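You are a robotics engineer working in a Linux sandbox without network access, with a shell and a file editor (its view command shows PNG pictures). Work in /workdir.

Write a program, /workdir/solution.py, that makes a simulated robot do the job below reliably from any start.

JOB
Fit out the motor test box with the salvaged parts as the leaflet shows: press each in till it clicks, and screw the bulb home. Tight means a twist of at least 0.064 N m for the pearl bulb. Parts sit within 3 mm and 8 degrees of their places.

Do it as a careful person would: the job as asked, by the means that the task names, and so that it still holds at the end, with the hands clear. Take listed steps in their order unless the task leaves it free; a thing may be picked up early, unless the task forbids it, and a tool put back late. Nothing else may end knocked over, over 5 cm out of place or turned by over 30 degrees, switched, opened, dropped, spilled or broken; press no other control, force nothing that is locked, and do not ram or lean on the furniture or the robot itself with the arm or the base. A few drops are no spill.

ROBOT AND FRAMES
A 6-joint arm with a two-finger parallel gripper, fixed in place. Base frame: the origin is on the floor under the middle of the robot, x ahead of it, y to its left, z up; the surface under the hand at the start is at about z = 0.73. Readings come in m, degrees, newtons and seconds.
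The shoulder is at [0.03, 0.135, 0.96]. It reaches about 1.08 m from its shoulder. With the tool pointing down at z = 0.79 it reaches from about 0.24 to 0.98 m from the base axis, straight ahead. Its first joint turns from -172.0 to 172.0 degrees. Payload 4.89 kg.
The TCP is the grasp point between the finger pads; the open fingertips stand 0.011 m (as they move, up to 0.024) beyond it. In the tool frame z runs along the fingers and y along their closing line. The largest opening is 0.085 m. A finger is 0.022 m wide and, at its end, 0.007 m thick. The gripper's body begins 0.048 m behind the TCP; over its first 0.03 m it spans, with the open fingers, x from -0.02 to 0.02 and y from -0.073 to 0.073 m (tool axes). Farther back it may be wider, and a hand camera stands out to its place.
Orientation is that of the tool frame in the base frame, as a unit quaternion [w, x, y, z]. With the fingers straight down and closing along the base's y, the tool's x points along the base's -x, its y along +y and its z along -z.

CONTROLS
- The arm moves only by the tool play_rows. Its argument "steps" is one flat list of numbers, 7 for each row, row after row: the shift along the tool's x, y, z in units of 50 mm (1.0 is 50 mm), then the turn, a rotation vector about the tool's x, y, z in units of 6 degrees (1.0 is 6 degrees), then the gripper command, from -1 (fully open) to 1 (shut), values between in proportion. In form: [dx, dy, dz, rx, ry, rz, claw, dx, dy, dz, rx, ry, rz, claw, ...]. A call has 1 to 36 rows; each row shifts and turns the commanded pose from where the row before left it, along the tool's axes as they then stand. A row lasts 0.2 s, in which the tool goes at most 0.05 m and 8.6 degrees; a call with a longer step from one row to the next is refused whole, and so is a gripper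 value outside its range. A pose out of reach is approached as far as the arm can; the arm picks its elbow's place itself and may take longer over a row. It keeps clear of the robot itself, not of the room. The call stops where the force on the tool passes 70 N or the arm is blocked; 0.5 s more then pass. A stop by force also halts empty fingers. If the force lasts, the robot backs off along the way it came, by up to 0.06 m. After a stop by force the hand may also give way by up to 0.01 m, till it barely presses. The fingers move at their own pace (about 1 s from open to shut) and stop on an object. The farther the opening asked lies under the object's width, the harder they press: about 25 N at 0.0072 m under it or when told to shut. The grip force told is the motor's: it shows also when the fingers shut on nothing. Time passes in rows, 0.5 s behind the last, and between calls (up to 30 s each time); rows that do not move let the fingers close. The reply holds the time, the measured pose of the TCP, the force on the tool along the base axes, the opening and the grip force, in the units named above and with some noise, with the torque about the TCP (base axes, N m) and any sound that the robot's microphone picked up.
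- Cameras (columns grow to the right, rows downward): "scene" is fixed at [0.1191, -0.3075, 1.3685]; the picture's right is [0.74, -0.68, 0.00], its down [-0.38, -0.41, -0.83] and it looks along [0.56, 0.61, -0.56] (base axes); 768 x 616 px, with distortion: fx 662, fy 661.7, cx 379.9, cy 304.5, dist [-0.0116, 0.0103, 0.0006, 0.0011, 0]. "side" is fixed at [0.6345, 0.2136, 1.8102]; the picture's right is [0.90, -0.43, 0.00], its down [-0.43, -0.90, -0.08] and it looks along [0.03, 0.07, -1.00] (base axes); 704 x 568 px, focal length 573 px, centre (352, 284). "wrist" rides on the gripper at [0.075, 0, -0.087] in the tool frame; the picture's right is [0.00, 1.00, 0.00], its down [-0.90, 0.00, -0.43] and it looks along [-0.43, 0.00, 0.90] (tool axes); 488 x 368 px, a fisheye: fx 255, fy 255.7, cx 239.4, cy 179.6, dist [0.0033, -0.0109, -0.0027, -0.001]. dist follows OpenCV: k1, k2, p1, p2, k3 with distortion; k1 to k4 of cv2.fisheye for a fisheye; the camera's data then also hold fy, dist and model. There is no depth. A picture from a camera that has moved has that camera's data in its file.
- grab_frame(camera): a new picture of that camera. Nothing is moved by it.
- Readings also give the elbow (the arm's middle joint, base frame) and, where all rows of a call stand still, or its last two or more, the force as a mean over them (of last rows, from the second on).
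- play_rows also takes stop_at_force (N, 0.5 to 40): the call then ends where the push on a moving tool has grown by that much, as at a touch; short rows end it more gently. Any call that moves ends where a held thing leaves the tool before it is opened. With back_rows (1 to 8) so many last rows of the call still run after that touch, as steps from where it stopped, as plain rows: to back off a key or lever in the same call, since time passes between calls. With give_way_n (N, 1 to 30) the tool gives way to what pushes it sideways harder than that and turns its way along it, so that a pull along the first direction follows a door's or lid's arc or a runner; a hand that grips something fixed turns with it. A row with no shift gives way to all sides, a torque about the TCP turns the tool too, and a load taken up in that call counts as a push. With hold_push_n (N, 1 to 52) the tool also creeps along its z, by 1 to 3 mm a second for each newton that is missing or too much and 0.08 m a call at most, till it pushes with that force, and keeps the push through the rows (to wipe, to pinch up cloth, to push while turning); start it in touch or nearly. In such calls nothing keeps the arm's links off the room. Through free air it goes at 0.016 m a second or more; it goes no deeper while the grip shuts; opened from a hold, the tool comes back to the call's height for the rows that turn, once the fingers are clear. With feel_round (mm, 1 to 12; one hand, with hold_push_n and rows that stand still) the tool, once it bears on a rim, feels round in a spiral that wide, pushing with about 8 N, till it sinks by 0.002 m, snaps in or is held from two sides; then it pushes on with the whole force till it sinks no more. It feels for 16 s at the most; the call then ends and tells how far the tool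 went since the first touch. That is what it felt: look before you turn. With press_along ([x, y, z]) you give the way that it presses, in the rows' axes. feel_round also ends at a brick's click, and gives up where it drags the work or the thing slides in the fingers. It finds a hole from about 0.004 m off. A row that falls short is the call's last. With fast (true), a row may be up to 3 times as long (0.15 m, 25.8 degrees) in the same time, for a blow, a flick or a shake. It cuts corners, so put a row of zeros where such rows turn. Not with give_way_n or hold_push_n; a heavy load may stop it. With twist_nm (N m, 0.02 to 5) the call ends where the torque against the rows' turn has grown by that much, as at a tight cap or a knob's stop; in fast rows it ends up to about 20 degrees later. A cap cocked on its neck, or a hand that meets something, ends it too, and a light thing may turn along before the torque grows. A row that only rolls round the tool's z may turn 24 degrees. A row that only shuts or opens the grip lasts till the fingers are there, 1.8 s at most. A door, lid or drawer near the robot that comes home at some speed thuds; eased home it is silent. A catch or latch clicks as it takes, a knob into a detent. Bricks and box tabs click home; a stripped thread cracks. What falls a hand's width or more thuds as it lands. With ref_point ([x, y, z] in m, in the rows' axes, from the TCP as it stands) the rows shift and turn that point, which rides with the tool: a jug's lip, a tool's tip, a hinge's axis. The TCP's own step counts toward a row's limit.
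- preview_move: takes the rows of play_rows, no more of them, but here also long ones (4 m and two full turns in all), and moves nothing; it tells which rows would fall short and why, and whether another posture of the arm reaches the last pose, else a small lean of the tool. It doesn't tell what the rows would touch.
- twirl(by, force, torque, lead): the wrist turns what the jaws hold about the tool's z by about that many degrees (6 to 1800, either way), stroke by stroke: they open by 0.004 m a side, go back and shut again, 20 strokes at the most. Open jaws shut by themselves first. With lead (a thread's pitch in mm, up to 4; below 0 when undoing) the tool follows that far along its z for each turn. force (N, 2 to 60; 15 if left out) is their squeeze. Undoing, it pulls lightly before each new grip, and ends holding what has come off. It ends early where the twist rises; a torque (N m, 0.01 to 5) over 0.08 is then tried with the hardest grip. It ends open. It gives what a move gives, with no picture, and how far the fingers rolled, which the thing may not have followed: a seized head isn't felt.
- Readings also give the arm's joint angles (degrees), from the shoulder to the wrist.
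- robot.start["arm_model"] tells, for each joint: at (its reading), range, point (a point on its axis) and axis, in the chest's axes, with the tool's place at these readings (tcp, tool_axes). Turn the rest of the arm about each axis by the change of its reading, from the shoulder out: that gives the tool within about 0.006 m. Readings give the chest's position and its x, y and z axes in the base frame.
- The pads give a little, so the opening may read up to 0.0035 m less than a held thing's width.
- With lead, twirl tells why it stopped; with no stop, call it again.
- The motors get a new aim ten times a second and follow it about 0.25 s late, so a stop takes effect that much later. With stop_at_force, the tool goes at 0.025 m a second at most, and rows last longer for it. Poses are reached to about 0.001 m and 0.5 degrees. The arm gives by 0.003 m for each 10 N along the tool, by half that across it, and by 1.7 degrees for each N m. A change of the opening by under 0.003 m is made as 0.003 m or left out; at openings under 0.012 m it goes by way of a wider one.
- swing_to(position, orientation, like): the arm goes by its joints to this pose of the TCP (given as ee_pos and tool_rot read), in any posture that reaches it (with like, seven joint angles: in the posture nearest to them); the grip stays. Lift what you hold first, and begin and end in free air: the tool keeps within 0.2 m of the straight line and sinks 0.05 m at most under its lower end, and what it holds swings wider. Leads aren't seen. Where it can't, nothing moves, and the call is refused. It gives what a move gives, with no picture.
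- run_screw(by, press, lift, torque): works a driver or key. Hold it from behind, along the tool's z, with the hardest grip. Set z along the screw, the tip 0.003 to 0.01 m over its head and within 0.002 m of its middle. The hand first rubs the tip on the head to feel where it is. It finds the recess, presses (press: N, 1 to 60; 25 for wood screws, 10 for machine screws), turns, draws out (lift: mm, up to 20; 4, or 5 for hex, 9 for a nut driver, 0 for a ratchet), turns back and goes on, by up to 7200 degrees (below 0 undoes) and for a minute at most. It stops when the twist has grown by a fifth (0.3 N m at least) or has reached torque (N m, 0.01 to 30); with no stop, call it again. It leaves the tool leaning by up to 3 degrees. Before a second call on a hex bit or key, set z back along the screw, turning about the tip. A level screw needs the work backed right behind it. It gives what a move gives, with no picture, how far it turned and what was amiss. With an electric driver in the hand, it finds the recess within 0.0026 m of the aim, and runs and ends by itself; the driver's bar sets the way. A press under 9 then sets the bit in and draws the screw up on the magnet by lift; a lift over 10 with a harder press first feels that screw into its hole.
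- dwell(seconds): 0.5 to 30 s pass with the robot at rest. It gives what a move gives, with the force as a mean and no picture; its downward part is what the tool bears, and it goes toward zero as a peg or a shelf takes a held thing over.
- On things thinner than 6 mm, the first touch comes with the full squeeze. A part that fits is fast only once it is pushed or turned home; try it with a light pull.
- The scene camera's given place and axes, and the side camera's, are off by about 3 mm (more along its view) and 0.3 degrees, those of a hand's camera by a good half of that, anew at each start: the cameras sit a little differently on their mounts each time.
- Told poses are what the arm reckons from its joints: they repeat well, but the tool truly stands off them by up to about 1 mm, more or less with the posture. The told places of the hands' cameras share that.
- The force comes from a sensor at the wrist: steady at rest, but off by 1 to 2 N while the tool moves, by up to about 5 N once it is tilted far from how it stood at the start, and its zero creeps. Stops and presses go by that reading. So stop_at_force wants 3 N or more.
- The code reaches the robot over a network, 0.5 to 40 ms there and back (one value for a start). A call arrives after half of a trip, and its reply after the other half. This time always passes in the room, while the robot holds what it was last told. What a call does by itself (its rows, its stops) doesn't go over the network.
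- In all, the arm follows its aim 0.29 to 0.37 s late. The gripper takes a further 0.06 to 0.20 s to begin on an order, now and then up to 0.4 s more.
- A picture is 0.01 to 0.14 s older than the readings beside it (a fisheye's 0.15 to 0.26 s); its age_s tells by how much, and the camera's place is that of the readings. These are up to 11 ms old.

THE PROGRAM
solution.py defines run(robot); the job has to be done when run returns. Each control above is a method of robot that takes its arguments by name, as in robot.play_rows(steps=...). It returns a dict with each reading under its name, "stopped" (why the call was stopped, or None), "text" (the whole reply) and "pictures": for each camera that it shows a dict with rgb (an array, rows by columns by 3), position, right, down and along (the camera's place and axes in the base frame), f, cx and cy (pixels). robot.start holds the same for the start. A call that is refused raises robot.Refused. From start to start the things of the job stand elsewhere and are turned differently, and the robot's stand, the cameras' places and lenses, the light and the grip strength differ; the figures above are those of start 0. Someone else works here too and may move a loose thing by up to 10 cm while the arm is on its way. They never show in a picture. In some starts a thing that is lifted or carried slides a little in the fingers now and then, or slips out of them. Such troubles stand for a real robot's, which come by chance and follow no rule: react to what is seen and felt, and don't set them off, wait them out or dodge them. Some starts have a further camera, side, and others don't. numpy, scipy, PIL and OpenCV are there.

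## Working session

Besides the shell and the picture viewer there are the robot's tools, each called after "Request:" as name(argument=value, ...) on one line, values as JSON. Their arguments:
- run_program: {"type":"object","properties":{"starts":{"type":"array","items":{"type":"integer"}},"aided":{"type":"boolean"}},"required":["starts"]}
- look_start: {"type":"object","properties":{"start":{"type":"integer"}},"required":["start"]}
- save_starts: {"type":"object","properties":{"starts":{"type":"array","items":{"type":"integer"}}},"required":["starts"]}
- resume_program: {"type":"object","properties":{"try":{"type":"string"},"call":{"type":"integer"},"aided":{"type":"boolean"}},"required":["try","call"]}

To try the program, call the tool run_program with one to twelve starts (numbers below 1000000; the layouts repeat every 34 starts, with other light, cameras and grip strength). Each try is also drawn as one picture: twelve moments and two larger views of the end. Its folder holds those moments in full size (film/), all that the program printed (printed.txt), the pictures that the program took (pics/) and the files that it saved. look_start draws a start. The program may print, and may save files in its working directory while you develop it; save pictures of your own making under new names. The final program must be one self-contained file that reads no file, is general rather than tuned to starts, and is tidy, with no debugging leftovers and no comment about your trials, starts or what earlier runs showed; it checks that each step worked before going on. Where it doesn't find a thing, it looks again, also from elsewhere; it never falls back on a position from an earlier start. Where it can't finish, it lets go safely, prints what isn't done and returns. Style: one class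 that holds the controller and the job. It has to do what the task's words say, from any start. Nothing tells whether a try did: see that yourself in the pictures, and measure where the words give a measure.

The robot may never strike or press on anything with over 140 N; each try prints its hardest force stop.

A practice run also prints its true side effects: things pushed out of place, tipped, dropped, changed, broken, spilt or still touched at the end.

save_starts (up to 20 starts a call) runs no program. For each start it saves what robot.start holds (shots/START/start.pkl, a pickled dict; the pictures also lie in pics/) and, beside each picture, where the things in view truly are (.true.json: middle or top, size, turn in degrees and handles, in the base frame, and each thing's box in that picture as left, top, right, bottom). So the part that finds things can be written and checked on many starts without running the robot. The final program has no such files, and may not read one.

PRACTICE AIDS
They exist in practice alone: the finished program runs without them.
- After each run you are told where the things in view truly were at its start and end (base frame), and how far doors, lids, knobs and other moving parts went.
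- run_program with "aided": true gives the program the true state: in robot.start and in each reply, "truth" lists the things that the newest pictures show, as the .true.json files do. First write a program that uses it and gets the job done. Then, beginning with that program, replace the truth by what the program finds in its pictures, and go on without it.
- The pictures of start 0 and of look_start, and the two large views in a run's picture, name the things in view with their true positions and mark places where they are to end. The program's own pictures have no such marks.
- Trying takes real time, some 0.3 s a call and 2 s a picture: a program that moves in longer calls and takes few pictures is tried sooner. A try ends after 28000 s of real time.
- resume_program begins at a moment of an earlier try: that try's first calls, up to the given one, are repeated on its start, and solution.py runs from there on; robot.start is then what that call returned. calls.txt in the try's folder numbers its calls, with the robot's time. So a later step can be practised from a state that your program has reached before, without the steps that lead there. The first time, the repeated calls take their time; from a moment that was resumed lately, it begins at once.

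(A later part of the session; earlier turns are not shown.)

Request:
run_program(starts=[1,2,3,4,5,6,7,8,9,10,11,12], aided=true)

```text
start 1: the program ran to its end; ended at 120 s after 74 calls; force stops 0; side effects: none; picture: runs/009_start1/film.png
truly, at the start (base frame, m): porcelain fuse middle [0.66, -0.163, 0.752], turned -24.0 degrees; porcelain fuse middle [0.435, 0.283, 0.74], turned 176.0 degrees; porcelain fuse middle [0.645, -0.272, 0.75], turned 88.0 degrees; black relay middle [0.602, 0.26, 0.763], turned -115.0 degrees; blue relay middle [0.569, -0.228, 0.761], turned 14.0 degrees; grey capacitor middle [0.567, 0.408, 0.764], turned -143.0 degrees; yellow capacitor middle [0.7, -0.145, 0.772], turned 0.0 degrees; green pilot light middle [0.42, 0.251, 0.753], turned 57.0 degrees; red jumper link middle [0.797, 0.381, 0.736], turned -68.0 degrees; red jumper link middle [0.489, -0.018, 0.76], turned -80.0 degrees; pearl bulb middle [0.7, 0.285, 0.778], turned -90.0 degrees; motor test box middle [0.62, 0.07, 0.773], turned -90.0 degrees; fittings board middle [0.61, 0.07, 0.745], turned -90.0 degrees
truly, at the end (base frame, m): porcelain fuse middle [0.66, -0.163, 0.752], turned -24.0 degrees; porcelain fuse middle [0.435, 0.283, 0.74], turned 176.0 degrees; porcelain fuse middle [0.645, -0.272, 0.75], turned 88.0 degrees; black relay middle [0.602, 0.26, 0.763], turned -115.0 degrees; blue relay middle [0.569, -0.228, 0.761], turned 14.0 degrees; grey capacitor middle [0.567, 0.408, 0.764], turned -143.0 degrees; yellow capacitor middle [0.7, -0.145, 0.772], turned 0.0 degrees; green pilot light middle [0.42, 0.251, 0.753], turned 57.0 degrees; red jumper link middle [0.797, 0.381, 0.736], turned -68.0 degrees; red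 jumper link middle [0.489, -0.018, 0.76], turned -80.0 degrees; pearl bulb middle [0.7, 0.285, 0.778], turned -90.0 degrees; motor test box middle [0.62, 0.07, 0.773], turned -90.0 degrees; fittings board middle [0.61, 0.07, 0.745], turned -90.0 degrees
[0.61979871 0.07154717 0.72864638] [0.         0.         0.40630668] [-3.50376481e-04  1.37409778e-03 -7.17628589e-05] [-0.13551087 -0.11157816 -0.47725801]
36 views 172.6761441230774 5.168826023

start 2: the program ran to its end; ended at 154 s after 94 calls; force stops 0; side effects: none; picture: runs/009_start2/film.png
truly, at the start (base frame, m): porcelain fuse middle [0.649, -0.18, 0.752], turned 127.0 degrees; porcelain fuse middle [0.457, 0.159, 0.75], turned -173.0 degrees; porcelain fuse middle [0.572, -0.263, 0.75], turned -89.0 degrees; black relay middle [0.651, 0.272, 0.756], turned -86.0 degrees; blue relay middle [0.769, -0.265, 0.749], turned -9.0 degrees; grey capacitor middle [0.769, 0.392, 0.764], turned 131.0 degrees; yellow capacitor middle [0.752, -0.135, 0.77], turned 55.0 degrees; green pilot light middle [0.485, 0.28, 0.765], turned 57.0 degrees; red jumper link middle [0.805, 0.369, 0.736], turned -109.0 degrees; red jumper link middle [0.436, -0.127, 0.748], turned 24.0 degrees; pearl bulb middle [0.7, 0.285, 0.778], turned -90.0 degrees; motor test box middle [0.62, 0.07, 0.773], turned -90.0 degrees; fittings board middle [0.61, 0.07, 0.745], turned -90.0 degrees; leaflet middle [0.88, 0.07, 0.863], turned -90.0 degrees
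truly, at the end (base frame, m): porcelain fuse middle [0.649, -0.18, 0.752], turned 127.0 degrees; porcelain fuse middle [0.457, 0.159, 0.75], turned -173.0 degrees; porcelain fuse middle [0.572, -0.263, 0.75], turned -89.0 degrees; black relay middle [0.651, 0.272, 0.756], turned -86.0 degrees; blue relay middle [0.769, -0.265, 0.749], turned -9.0 degrees; grey capacitor middle [0.769, 0.392, 0.764], turned 131.0 degrees; yellow capacitor middle [0.752, -0.135, 0.77], turned 55.0 degrees; green pilot light middle [0.487, 0.324, 0.754], turned -102.0 degrees; red jumper link middle [0.805, 0.369, 0.736], turned -109.0 degrees; red jumper link middle [0.436, -0.127, 0.748], turned 24.0 degrees; pearl bulb middle [0.7, 0.285, 0.778], turned -90.0 degrees; leaflet middle [0.88, 0.07, 0.863], turned -90.0 degrees; motor test box middle [0.62, 0.07, 0.773], turned -90.0 degrees; fittings board middle [0.61, 0.07, 0.745], turned -90.0 degrees
[0.61997261 0.0700354  0.72964386] [0.         0.         0.04856762] [0.00258083 0.00080457 0.00021038] [-0.09958229  0.07470017 -0.15313909]
Traceback (most recent call last):
  File "solution.py", line 714, in run
    f.travel(raised(f.aim,.95,.02))
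    ~~~~~~~~^^^^^^^^^^^^^^^^^^^^^^^
  File "solution.py", line 578, in travel
    raise RuntimeError("there is no free way")
RuntimeError: there is no free way
46 views 206.72515892982483 5.667629405

start 3: the program ran to its end; ended at 116 s after 74 calls; force stops 0; side effects: none; picture: runs/009_start3/film.png
truly, at the start (base frame, m): porcelain fuse middle [0.562, 0.094, 0.752], turned 170.0 degrees; porcelain fuse middle [0.435, 0.502, 0.74], turned 3.0 degrees; porcelain fuse middle [0.766, 0.087, 0.748], turned -168.0 degrees; black relay middle [0.61, 0.535, 0.764], turned -90.0 degrees; blue relay middle [0.645, 0.041, 0.761], turned 119.0 degrees; grey capacitor middle [0.539, 0.57, 0.759], turned 90.0 degrees; yellow capacitor middle [0.7, 0.105, 0.772], turned 0.0 degrees; green pilot light middle [0.413, 0.355, 0.742], turned -67.0 degrees; red jumper link middle [0.656, 0.621, 0.748], turned 135.0 degrees; red jumper link middle [0.455, 0.116, 0.748], turned 92.0 degrees; pearl bulb middle [0.7, 0.535, 0.778], turned -90.0 degrees; motor test box middle [0.62, 0.32, 0.773], turned -90.0 degrees; fittings board middle [0.61, 0.32, 0.745], turned -90.0 degrees
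truly, at the end (base frame, m): porcelain fuse middle [0.562, 0.094, 0.752], turned 170.0 degrees; porcelain fuse middle [0.435, 0.502, 0.74], turned 3.0 degrees; porcelain fuse middle [0.766, 0.087, 0.748], turned -168.0 degrees; black relay middle [0.61, 0.535, 0.764], turned -90.0 degrees; blue relay middle [0.645, 0.041, 0.761], turned 119.0 degrees; grey capacitor middle [0.539, 0.57, 0.759], turned 90.0 degrees; yellow capacitor middle [0.7, 0.105, 0.772], turned 0.0 degrees; green pilot light middle [0.413, 0.355, 0.742], turned -67.0 degrees; red jumper link middle [0.656, 0.621, 0.748], turned 135.0 degrees; red jumper link middle [0.455, 0.116, 0.748], turned 92.0 degrees; pearl bulb middle [0.7, 0.535, 0.778], turned -90.0 degrees; leaflet middle [0.878, 0.291, 0.863], turned -88.0 degrees; motor test box middle [0.62, 0.32, 0.773], turned -90.0 degrees; fittings board middle [0.61, 0.32, 0.745], turned -90.0 degrees
[0.61982659 0.31999379 0.72974119] [ 0.          0.         -0.03286792] [-5.17804994e-04  1.53245770e-03 -4.90378440e-06] [ 0.12965075  0.01411206 -0.19000696]
36 views 151.2091143131256 5.271985432

start 4: the program ran to its end; ended at 133 s after 82 calls; force stops 0; side effects: none; picture: runs/009_start4/film.png
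truly, at the start (base frame, m): porcelain fuse middle [0.61, 0.155, 0.764], turned -90.0 degrees; porcelain fuse middle [0.615, 0.729, 0.75], turned 66.0 degrees; porcelain fuse middle [0.783, 0.128, 0.74], turned 13.0 degrees; black relay middle [0.61, 0.585, 0.764], turned -90.0 degrees; blue relay middle [0.686, 0.031, 0.749], turned -22.0 degrees; grey capacitor middle [0.769, 0.69, 0.764], turned 107.0 degrees; yellow capacitor middle [0.7, 0.155, 0.772], turned 0.0 degrees; green pilot light middle [0.477, 0.412, 0.765], turned 100.0 degrees; red jumper link middle [0.69, 0.625, 0.748], turned 0.0 degrees; red jumper link middle [0.445, 0.255, 0.748], turned -131.0 degrees; pearl bulb middle [0.663, 0.576, 0.778], turned 87.0 degrees; motor test box middle [0.62, 0.37, 0.773], turned -90.0 degrees
truly, at the end (base frame, m): porcelain fuse middle [0.61, 0.155, 0.764], turned -90.0 degrees; porcelain fuse middle [0.615, 0.729, 0.75], turned 66.0 degrees; porcelain fuse middle [0.783, 0.128, 0.74], turned 13.0 degrees; black relay middle [0.61, 0.585, 0.764], turned -90.0 degrees; blue relay middle [0.686, 0.031, 0.749], turned -22.0 degrees; grey capacitor middle [0.769, 0.69, 0.764], turned 107.0 degrees; yellow capacitor middle [0.7, 0.155, 0.772], turned 0.0 degrees; green pilot light middle [0.477, 0.412, 0.765], turned 100.0 degrees; red jumper link middle [0.69, 0.625, 0.748], turned 0.0 degrees; red jumper link middle [0.445, 0.255, 0.748], turned -131.0 degrees; pearl bulb middle [0.663, 0.576, 0.778], turned 87.0 degrees; motor test box middle [0.62, 0.37, 0.773], turned -90.0 degrees
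[0.62060808 0.37017151 0.73032825] [ 0.          0.         -0.14150875] [ 0.00051628  0.0019403  -0.00075768] [-0.04849842 -0.03514973 -0.05075621]
40 views 158.55491375923157 5.211507372

start 5: the program ran to its end; ended at 101 s after 64 calls; force stops 0; side effects: none; picture: runs/009_start5/film.png
truly, at the start (base frame, m): porcelain fuse middle [0.554, -0.314, 0.752], turned -82.0 degrees; porcelain fuse middle [0.483, 0.022, 0.752], turned 93.0 degrees; porcelain fuse middle [0.768, -0.441, 0.75], turned -19.0 degrees; black relay middle [0.637, 0.061, 0.763], turned -176.0 degrees; blue relay middle [0.626, -0.383, 0.753], turned 76.0 degrees; grey capacitor middle [0.539, 0.127, 0.759], turned -77.0 degrees; yellow capacitor middle [0.656, -0.346, 0.76], turned -153.0 degrees; green pilot light middle [0.422, 0.075, 0.753], turned 32.0 degrees; red jumper link middle [0.597, 0.202, 0.748], turned 173.0 degrees; red jumper link middle [0.482, -0.379, 0.76], turned -126.0 degrees; pearl bulb middle [0.7, 0.085, 0.778], turned -90.0 degrees; motor test box middle [0.62, -0.13, 0.773], turned -90.0 degrees; fittings board middle [0.61, -0.13, 0.745], turned -90.0 degrees
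truly, at the end (base frame, m): porcelain fuse middle [0.554, -0.314, 0.752], turned -82.0 degrees; porcelain fuse middle [0.483, 0.022, 0.752], turned 93.0 degrees; porcelain fuse middle [0.768, -0.441, 0.75], turned -19.0 degrees; black relay middle [0.637, 0.061, 0.763], turned -176.0 degrees; blue relay middle [0.626, -0.383, 0.753], turned 76.0 degrees; grey capacitor middle [0.539, 0.127, 0.759], turned -77.0 degrees; yellow capacitor middle [0.656, -0.346, 0.76], turned -153.0 degrees; green pilot light middle [0.422, 0.075, 0.753], turned 32.0 degrees; red jumper link middle [0.597, 0.202, 0.748], turned 173.0 degrees; red jumper link middle [0.482, -0.379, 0.76], turned -126.0 degrees; pearl bulb middle [0.7, 0.085, 0.778], turned -90.0 degrees; motor test box middle [0.62, -0.13, 0.773], turned -90.0 degrees; fittings board middle [0.61, -0.13, 0.745], turned -90.0 degrees
[ 0.61999057 -0.12993881  0.72994568] [0.        0.        0.2152017] [ 0.00131655 -0.00141387 -0.00188853] [ 0.02355477  0.18233679 -0.35960668]
31 views 127.70453929901123 4.677039211

start 6: the program ran to its end; ended at 121 s after 76 calls; force stops 0; side effects: none; picture: runs/009_start6/film.png
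truly, at the start (base frame, m): porcelain fuse middle [0.557, -0.149, 0.752], turned -3.0 degrees; porcelain fuse middle [0.496, 0.206, 0.752], turned 7.0 degrees; porcelain fuse middle [0.557, -0.265, 0.741], turned 90.0 degrees; black relay middle [0.563, 0.263, 0.762], turned -113.0 degrees; blue relay middle [0.659, -0.193, 0.754], turned -14.0 degrees; grey capacitor middle [0.719, 0.449, 0.747], turned 173.0 degrees; yellow capacitor middle [0.729, -0.131, 0.77], turned -114.0 degrees; green pilot light middle [0.553, 0.321, 0.765], turned 34.0 degrees; red jumper link middle [0.628, 0.33, 0.76], turned 14.0 degrees; red jumper link middle [0.438, -0.169, 0.736], turned 119.0 degrees; pearl bulb middle [0.7, 0.285, 0.778], turned -90.0 degrees
truly, at the end (base frame, m): porcelain fuse middle [0.557, -0.149, 0.752], turned -3.0 degrees; porcelain fuse middle [0.496, 0.206, 0.752], turned 7.0 degrees; porcelain fuse middle [0.557, -0.265, 0.741], turned 90.0 degrees; black relay middle [0.563, 0.263, 0.762], turned -113.0 degrees; blue relay middle [0.659, -0.193, 0.754], turned -14.0 degrees; grey capacitor middle [0.719, 0.449, 0.747], turned 173.0 degrees; yellow capacitor middle [0.729, -0.131, 0.77], turned -114.0 degrees; green pilot light middle [0.51, 0.324, 0.755], turned -110.0 degrees; red jumper link middle [0.628, 0.33, 0.76], turned 14.0 degrees; red jumper link middle [0.438, -0.169, 0.736], turned 119.0 degrees; pearl bulb middle [0.7, 0.285, 0.778], turned -90.0 degrees; leaflet middle [0.873, 0.083, 0.863], turned -90.0 degrees; motor test box middle [0.62, 0.07, 0.773], turned -90.0 degrees; fittings board middle [0.61, 0.07, 0.745], turned -90.0 degrees
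[0.61989424 0.06978161 0.72981594] [ 0.          0.         -0.09242545] [ 0.00229731 -0.00045367  0.00229995] [0.0090832  0.05520747 0.14585628]
37 views 150.37701535224915 5.256108195

start 7: the program ran to its end; ended at 125 s after 72 calls; force stops 0; side effects: none; picture: runs/009_start7/film.png
truly, at the start (base frame, m): porcelain fuse middle [0.597, 0.089, 0.752], turned 90.0 degrees; porcelain fuse middle [0.469, 0.282, 0.752], turned 80.0 degrees; porcelain fuse middle [0.682, 0.019, 0.752], turned 96.0 degrees; black relay middle [0.649, 0.475, 0.756], turned -106.0 degrees; blue relay middle [0.81, 0.004, 0.742], turned 84.0 degrees; grey capacitor middle [0.61, 0.591, 0.776], turned 0.0 degrees; yellow capacitor middle [0.663, 0.079, 0.77], turned 7.0 degrees; green pilot light middle [0.56, 0.52, 0.754], turned -95.0 degrees; red jumper link middle [0.755, 0.597, 0.748], turned 162.0 degrees; red jumper link middle [0.559, -0.001, 0.76], turned -72.0 degrees; pearl bulb middle [0.7, 0.485, 0.778], turned -90.0 degrees; motor test box middle [0.62, 0.27, 0.773], turned -90.0 degrees; fittings board middle [0.61, 0.27, 0.745], turned -90.0 degrees
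truly, at the end (base frame, m): porcelain fuse middle [0.597, 0.089, 0.752], turned 90.0 degrees; porcelain fuse middle [0.469, 0.282, 0.752], turned 80.0 degrees; porcelain fuse middle [0.682, 0.019, 0.752], turned 96.0 degrees; black relay middle [0.649, 0.475, 0.756], turned -106.0 degrees; blue relay middle [0.81, 0.004, 0.742], turned 84.0 degrees; grey capacitor middle [0.61, 0.591, 0.776], turned 0.0 degrees; yellow capacitor middle [0.663, 0.079, 0.77], turned 7.0 degrees; green pilot light middle [0.56, 0.52, 0.754], turned -95.0 degrees; red jumper link middle [0.755, 0.597, 0.748], turned 162.0 degrees; red jumper link middle [0.559, -0.001, 0.76], turned -72.0 degrees; pearl bulb middle [0.7, 0.485, 0.778], turned -90.0 degrees; motor test box middle [0.62, 0.27, 0.773], turned -90.0 degrees; cross screwdriver middle [0.515, 0.98, 0.745], turned 90.0 degrees; leaflet middle [0.874, 0.265, 0.863], turned -91.0 degrees; fittings board middle [0.61, 0.27, 0.745], turned -90.0 degrees
[0.61979546 0.27002772 0.73023552] [0.         0.         0.00356462] [ 0.00014955  0.00282553 -0.00069294] [ 0.07430397  0.29026925 -0.08795772]
34 views 170.53544282913208 5.092553884

start 8: the program ran to its end; ended at 135 s after 82 calls; force stops 0; side effects: none; picture: runs/009_start8/film.png
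truly, at the start (base frame, m): porcelain fuse middle [0.61, 0.155, 0.764], turned -90.0 degrees; porcelain fuse middle [0.448, 0.567, 0.741], turned -163.0 degrees; porcelain fuse middle [0.725, 0.037, 0.75], turned 77.0 degrees; black relay middle [0.572, 0.593, 0.762], turned 114.0 degrees; blue relay middle [0.673, 0.122, 0.761], turned 35.0 degrees; grey capacitor middle [0.673, 0.726, 0.747], turned 25.0 degrees; yellow capacitor middle [0.751, 0.197, 0.77], turned -129.0 degrees; green pilot light middle [0.42, 0.627, 0.753], turned -132.0 degrees; red jumper link middle [0.596, 0.686, 0.761], turned 95.0 degrees; red jumper link middle [0.521, 0.064, 0.76], turned 113.0 degrees; pearl bulb middle [0.7, 0.585, 0.778], turned -90.0 degrees; motor test box middle [0.62, 0.37, 0.773], turned -90.0 degrees; fittings board middle [0.61, 0.37, 0.745], turned -90.0 degrees
truly, at the end (base frame, m): porcelain fuse middle [0.61, 0.155, 0.764], turned -90.0 degrees; porcelain fuse middle [0.448, 0.567, 0.741], turned -163.0 degrees; porcelain fuse middle [0.725, 0.037, 0.75], turned 77.0 degrees; black relay middle [0.572, 0.593, 0.762], turned 114.0 degrees; blue relay middle [0.673, 0.122, 0.761], turned 35.0 degrees; grey capacitor middle [0.673, 0.726, 0.747], turned 25.0 degrees; yellow capacitor middle [0.751, 0.197, 0.77], turned -129.0 degrees; green pilot light middle [0.42, 0.627, 0.753], turned -132.0 degrees; red jumper link middle [0.596, 0.686, 0.761], turned 95.0 degrees; red jumper link middle [0.521, 0.064, 0.76], turned 113.0 degrees; pearl bulb middle [0.7, 0.585, 0.778], turned -90.0 degrees; motor test box middle [0.62, 0.37, 0.773], turned -90.0 degrees; fittings board middle [0.61, 0.37, 0.745], turned -90.0 degrees; leaflet middle [0.88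, 0.37, 0.863], turned -90.0 degrees
[0.62027373 0.36960478 0.73040798] [0.         0.         0.04357179] [-0.00060507  0.00035383  0.00050221] [-0.13493451  0.15688923 -0.07468446]
40 views 185.63290905952454 5.236581359

start 9: the program ran to its end; ended at 140 s after 89 calls; force stops 0; side effects: none; picture: runs/009_start9/film.png
truly, at the start (base frame, m): porcelain fuse middle [0.662, 0.214, 0.755], turned -159.0 degrees; porcelain fuse middle [0.445, 0.681, 0.743], turned -155.0 degrees; porcelain fuse middle [0.57, 0.057, 0.752], turned 9.0 degrees; black relay middle [0.61, 0.635, 0.764], turned -90.0 degrees; blue relay middle [0.718, 0.059, 0.742], turned -92.0 degrees; grey capacitor middle [0.6, 0.756, 0.764], turned 122.0 degrees; yellow capacitor middle [0.75, 0.212, 0.77], turned 72.0 degrees; green pilot light middle [0.467, 0.561, 0.765], turned -90.0 degrees; red jumper link middle [0.771, 0.7, 0.746], turned -114.0 degrees; red jumper link middle [0.417, 0.225, 0.736], turned -52.0 degrees; pearl bulb middle [0.7, 0.635, 0.778], turned -90.0 degrees; motor test box middle [0.62, 0.42, 0.773], turned -90.0 degrees; fittings board middle [0.61, 0.42, 0.745], turned -90.0 degrees
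truly, at the end (base frame, m): porcelain fuse middle [0.662, 0.214, 0.755], turned -159.0 degrees; porcelain fuse middle [0.445, 0.681, 0.743], turned -155.0 degrees; porcelain fuse middle [0.57, 0.057, 0.752], turned 9.0 degrees; black relay middle [0.61, 0.635, 0.764], turned -90.0 degrees; blue relay middle [0.718, 0.059, 0.742], turned -92.0 degrees; grey capacitor middle [0.6, 0.756, 0.764], turned 122.0 degrees; yellow capacitor middle [0.75, 0.212, 0.77], turned 72.0 degrees; green pilot light middle [0.467, 0.561, 0.765], turned -90.0 degrees; red jumper link middle [0.771, 0.7, 0.746], turned -114.0 degrees; red jumper link middle [0.417, 0.225, 0.736], turned -52.0 degrees; pearl bulb middle [0.7, 0.635, 0.778], turned -90.0 degrees; leaflet middle [0.882, 0.404, 0.863], turned -90.0 degrees; motor test box middle [0.62, 0.42, 0.773], turned -90.0 degrees; fittings board middle [0.61, 0.42, 0.745], turned -90.0 degrees
[0.62052289 0.41991112 0.73078107] [0.         0.         0.13985685] [ 8.72128480e-05  2.11822753e-03 -2.51334455e-03] [ 0.25503703  0.03811986 -0.11804435]
43 views 203.41442465782166 5.449802637

start 10: the program ran to its end; ended at 143 s after 80 calls; force stops 0; side effects: none; picture: runs/009_start10/film.png
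truly, at the start (base frame, m): porcelain fuse middle [0.614, 0.093, 0.753], turned 48.0 degrees; porcelain fuse middle [0.543, 0.479, 0.752], turned -2.0 degrees; porcelain fuse middle [0.843, 0.068, 0.752], turned 97.0 degrees; black relay middle [0.66, 0.535, 0.764], turned -90.0 degrees; blue relay middle [0.691, 0.034, 0.761], turned -30.0 degrees; grey capacitor middle [0.815, 0.619, 0.764], turned 45.0 degrees; yellow capacitor middle [0.711, 0.099, 0.759], turned -151.0 degrees; green pilot light middle [0.557, 0.708, 0.742], turned 129.0 degrees; red jumper link middle [0.665, 0.638, 0.76], turned 167.0 degrees; red jumper link middle [0.491, 0.173, 0.748], turned 82.0 degrees; pearl bulb middle [0.75, 0.535, 0.778], turned -90.0 degrees; motor test box middle [0.67, 0.32, 0.773], turned -90.0 degrees; fittings board middle [0.66, 0.32, 0.745], turned -90.0 degrees
truly, at the end (base frame, m): porcelain fuse middle [0.614, 0.093, 0.753], turned 48.0 degrees; porcelain fuse middle [0.543, 0.479, 0.752], turned -2.0 degrees; porcelain fuse middle [0.843, 0.068, 0.752], turned 97.0 degrees; black relay middle [0.66, 0.535, 0.764], turned -90.0 degrees; blue relay middle [0.691, 0.034, 0.761], turned -30.0 degrees; grey capacitor middle [0.815, 0.619, 0.764], turned 45.0 degrees; yellow capacitor middle [0.711, 0.099, 0.759], turned -151.0 degrees; green pilot light middle [0.557, 0.708, 0.742], turned 129.0 degrees; red jumper link middle [0.665, 0.638, 0.76], turned 167.0 degrees; red jumper link middle [0.491, 0.173, 0.748], turned 82.0 degrees; pearl bulb middle [0.75, 0.535, 0.778], turned -90.0 degrees; motor test box middle [0.67, 0.32, 0.773], turned -90.0 degrees; fittings board middle [0.66, 0.32, 0.745], turned -90.0 degrees; leaflet middle [0.921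, 0.311, 0.863], turned -90.0 degrees
[0.67010233 0.31968876 0.72997406] [0.         0.         0.03012225] [-0.00099246  0.00286984  0.00129997] [ 0.04301097 -0.00350217  0.13303665]
no low view grey capacitor
38 views 191.42447543144226 5.377239945

start 11: the program ran to its end; ended at 133 s after 80 calls; force stops 0; side effects: none; picture: runs/009_start11/film.png
truly, at the start (base frame, m): porcelain fuse middle [0.61, 0.155, 0.764], turned -90.0 degrees; porcelain fuse middle [0.541, 0.622, 0.752], turned 85.0 degrees; porcelain fuse middle [0.804, 0.079, 0.752], turned 79.0 degrees; black relay middle [0.61, 0.586, 0.764], turned 124.0 degrees; blue relay middle [0.669, 0.06, 0.762], turned -18.0 degrees; grey capacitor middle [0.761, 0.619, 0.757], turned -87.0 degrees; yellow capacitor middle [0.738, 0.15, 0.77], turned -15.0 degrees; green pilot light middle [0.355, 0.334, 0.742], turned -85.0 degrees; red jumper link middle [0.61, 0.625, 0.748], turned 18.0 degrees; red jumper link middle [0.485, 0.412, 0.76], turned 32.0 degrees; pearl bulb middle [0.7, 0.585, 0.778], turned -90.0 degrees
truly, at the end (base frame, m): porcelain fuse middle [0.61, 0.155, 0.764], turned -90.0 degrees; porcelain fuse middle [0.541, 0.622, 0.752], turned 85.0 degrees; porcelain fuse middle [0.804, 0.079, 0.752], turned 79.0 degrees; black relay middle [0.61, 0.586, 0.764], turned 124.0 degrees; blue relay middle [0.669, 0.06, 0.762], turned -18.0 degrees; grey capacitor middle [0.761, 0.619, 0.757], turned -87.0 degrees; yellow capacitor middle [0.738, 0.15, 0.77], turned -15.0 degrees; green pilot light middle [0.355, 0.334, 0.742], turned -85.0 degrees; red jumper link middle [0.61, 0.625, 0.748], turned 18.0 degrees; red jumper link middle [0.485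, 0.412, 0.76], turned 32.0 degrees; pearl bulb middle [0.7, 0.585, 0.778], turned -90.0 degrees; leaflet middle [0.888, 0.424, 0.863], turned -90.0 degrees; motor test box middle [0.62, 0.37, 0.773], turned -90.0 degrees; fittings board middle [0.61, 0.37, 0.745], turned -90.0 degrees
[0.61992187 0.36995229 0.73055103] [0.         0.         0.02436332] [ 0.00184472  0.00132296 -0.00468091] [ 0.05989192  0.10060981 -0.16160899]
39 views 182.74043035507202 5.369148611

start 12: the program ran to its end; ended at 126 s after 76 calls; force stops 0; side effects: none; picture: runs/009_start12/film.png
truly, at the start (base frame, m): porcelain fuse middle [0.66, 0.155, 0.764], turned -90.0 degrees; porcelain fuse middle [0.509, 0.489, 0.751], turned 14.0 degrees; porcelain fuse middle [0.774, -0.04, 0.74], turned 39.0 degrees; black relay middle [0.66, 0.585, 0.764], turned -90.0 degrees; blue relay middle [0.63, 0.062, 0.761], turned -130.0 degrees; grey capacitor middle [0.708, 0.684, 0.759], turned -55.0 degrees; yellow capacitor middle [0.723, 0.145, 0.77], turned 59.0 degrees; green pilot light middle [0.489, 0.607, 0.753], turned 169.0 degrees; red jumper link middle [0.625, 0.639, 0.76], turned -72.0 degrees; red jumper link middle [0.473, 0.109, 0.736], turned 102.0 degrees; pearl bulb middle [0.75, 0.585, 0.778], turned -90.0 degrees; motor test box middle [0.67, 0.37, 0.773], turned -90.0 degrees; fittings board middle [0.66, 0.37, 0.745], turned -90.0 degrees
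truly, at the end (base frame, m): porcelain fuse middle [0.66, 0.155, 0.764], turned -90.0 degrees; porcelain fuse middle [0.509, 0.489, 0.751], turned 14.0 degrees; porcelain fuse middle [0.774, -0.04, 0.74], turned 39.0 degrees; black relay middle [0.66, 0.585, 0.764], turned -90.0 degrees; blue relay middle [0.63, 0.062, 0.761], turned -130.0 degrees; grey capacitor middle [0.708, 0.684, 0.759], turned -55.0 degrees; yellow capacitor middle [0.723, 0.145, 0.77], turned 59.0 degrees; green pilot light middle [0.489, 0.607, 0.753], turned 169.0 degrees; red jumper link middle [0.625, 0.639, 0.76], turned -72.0 degrees; red jumper link middle [0.473, 0.109, 0.736], turned 102.0 degrees; pearl bulb middle [0.75, 0.585, 0.778], turned -90.0 degrees
[0.67031643 0.36989141 0.73030018] [0.         0.         0.26547008] [-0.00068402  0.00308236 -0.0030818 ] [ 0.34875493  0.24471223 -0.33798385]
37 views 169.18806266784668 4.770382684
```

```bash
cd /workdir && ls runs && for d in runs/009_*; do echo $d; head -c 600 $d/printed.txt | grep -v '^ *$'; done; free -m; df -h . | tail -1
```

```text
003_start7
004_start0
005_start0
006_start4
007_start2
007_start3
007_start4
008_start0
008_start25
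009_start1
009_start10
009_start11
009_start12
009_start2
009_start3
009_start4
009_start5
009_start6
009_start7
009_start8
009_start9
runs/009_start1
[0.61979871 0.07154717 0.72864638] [0.         0.         0.40630668] [-3.50376481e-04  1.37409778e-03 -7.17628589e-05] [-0.13551087 -0.11157816 -0.47725801]
36 views 172.6761441230774 5.168826023
runs/009_start10
[0.67010233 0.31968876 0.72997406] [0.         0.         0.03012225] [-0.00099246  0.00286984  0.00129997] [ 0.04301097 -0.00350217  0.13303665]
no low view grey capacitor
38 views 191.42447543144226 5.377239945
runs/009_start11
[0.61992187 0.36995229 0.73055103] [0.         0.         0.02436332] [ 0.00184472  0.00132296 -0.00468091] [ 0.05989192  0.10060981 -0.16160899]
39 views 182.74043035507202 5.369148611
runs/009_start12
[0.67031643 0.36989141 0.73030018] [0.         0.         0.26547008] [-0.00068402  0.00308236 -0.0030818 ] [ 0.34875493  0.24471223 -0.33798385]
37 views 169.18806266784668 4.770382684
runs/009_start2
[0.61997261 0.0700354  0.72964386] [0.         0.         0.04856762] [0.00258083 0.00080457 0.00021038] [-0.09958229  0.07470017 -0.15313909]
Traceback (most recent call last):
  File "solution.py", line 714, in run
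    f.travel(raised(f.aim,.95,.02))
    ~~~~~~~~^^^^^^^^^^^^^^^^^^^^^^^
  File "solution.py", line 578, in travel
    raise RuntimeError("there is no free way")
RuntimeError: there is no free way
46 views 206.72515892982483 5.667629405
runs/009_start3
[0.61982659 0.31999379 0.72974119] [ 0.          0.         -0.03286792] [-5.17804994e-04  1.53245770e-03 -4.90378440e-06] [ 0.12965075  0.01411206 -0.19000696]
36 views 151.2091143131256 5.271985432
runs/009_start4
[0.62060808 0.37017151 0.73032825] [ 0.          0.         -0.14150875] [ 0.00051628  0.0019403  -0.00075768] [-0.04849842 -0.03514973 -0.05075621]
40 views 158.55491375923157 5.211507372
runs/009_start5
[ 0.61999057 -0.12993881  0.72994568] [0.        0.        0.2152017] [ 0.00131655 -0.00141387 -0.00188853] [ 0.02355477  0.18233679 -0.35960668]
31 views 127.70453929901123 4.677039211
runs/009_start6
[0.61989424 0.06978161 0.72981594] [ 0.          0.         -0.09242545] [ 0.00229731 -0.00045367  0.00229995] [0.0090832  0.05520747 0.14585628]
37 views 150.37701535224915 5.256108195
runs/009_start7
[0.61979546 0.27002772 0.73023552] [0.         0.         0.00356462] [ 0.00014955  0.00282553 -0.00069294] [ 0.07430397  0.29026925 -0.08795772]
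34 views 170.53544282913208 5.092553884
runs/009_start8
[0.62027373 0.36960478 0.73040798] [0.         0.         0.04357179] [-0.00060507  0.00035383  0.00050221] [-0.13493451  0.15688923 -0.07468446]
40 views 185.63290905952454 5.236581359
runs/009_start9
[0.62052289 0.41991112 0.73078107] [0.         0.         0.13985685] [ 8.72128480e-05  2.11822753e-03 -2.51334455e-03] [ 0.25503703  0.03811986 -0.11804435]
43 views 203.41442465782166 5.449802637
               total        used        free      shared  buff/cache   available
Mem:            3984         358        3170          13         682        3625
Swap:              0           0           0
/dev/vda        252G  2.2G   79G   3% /
```

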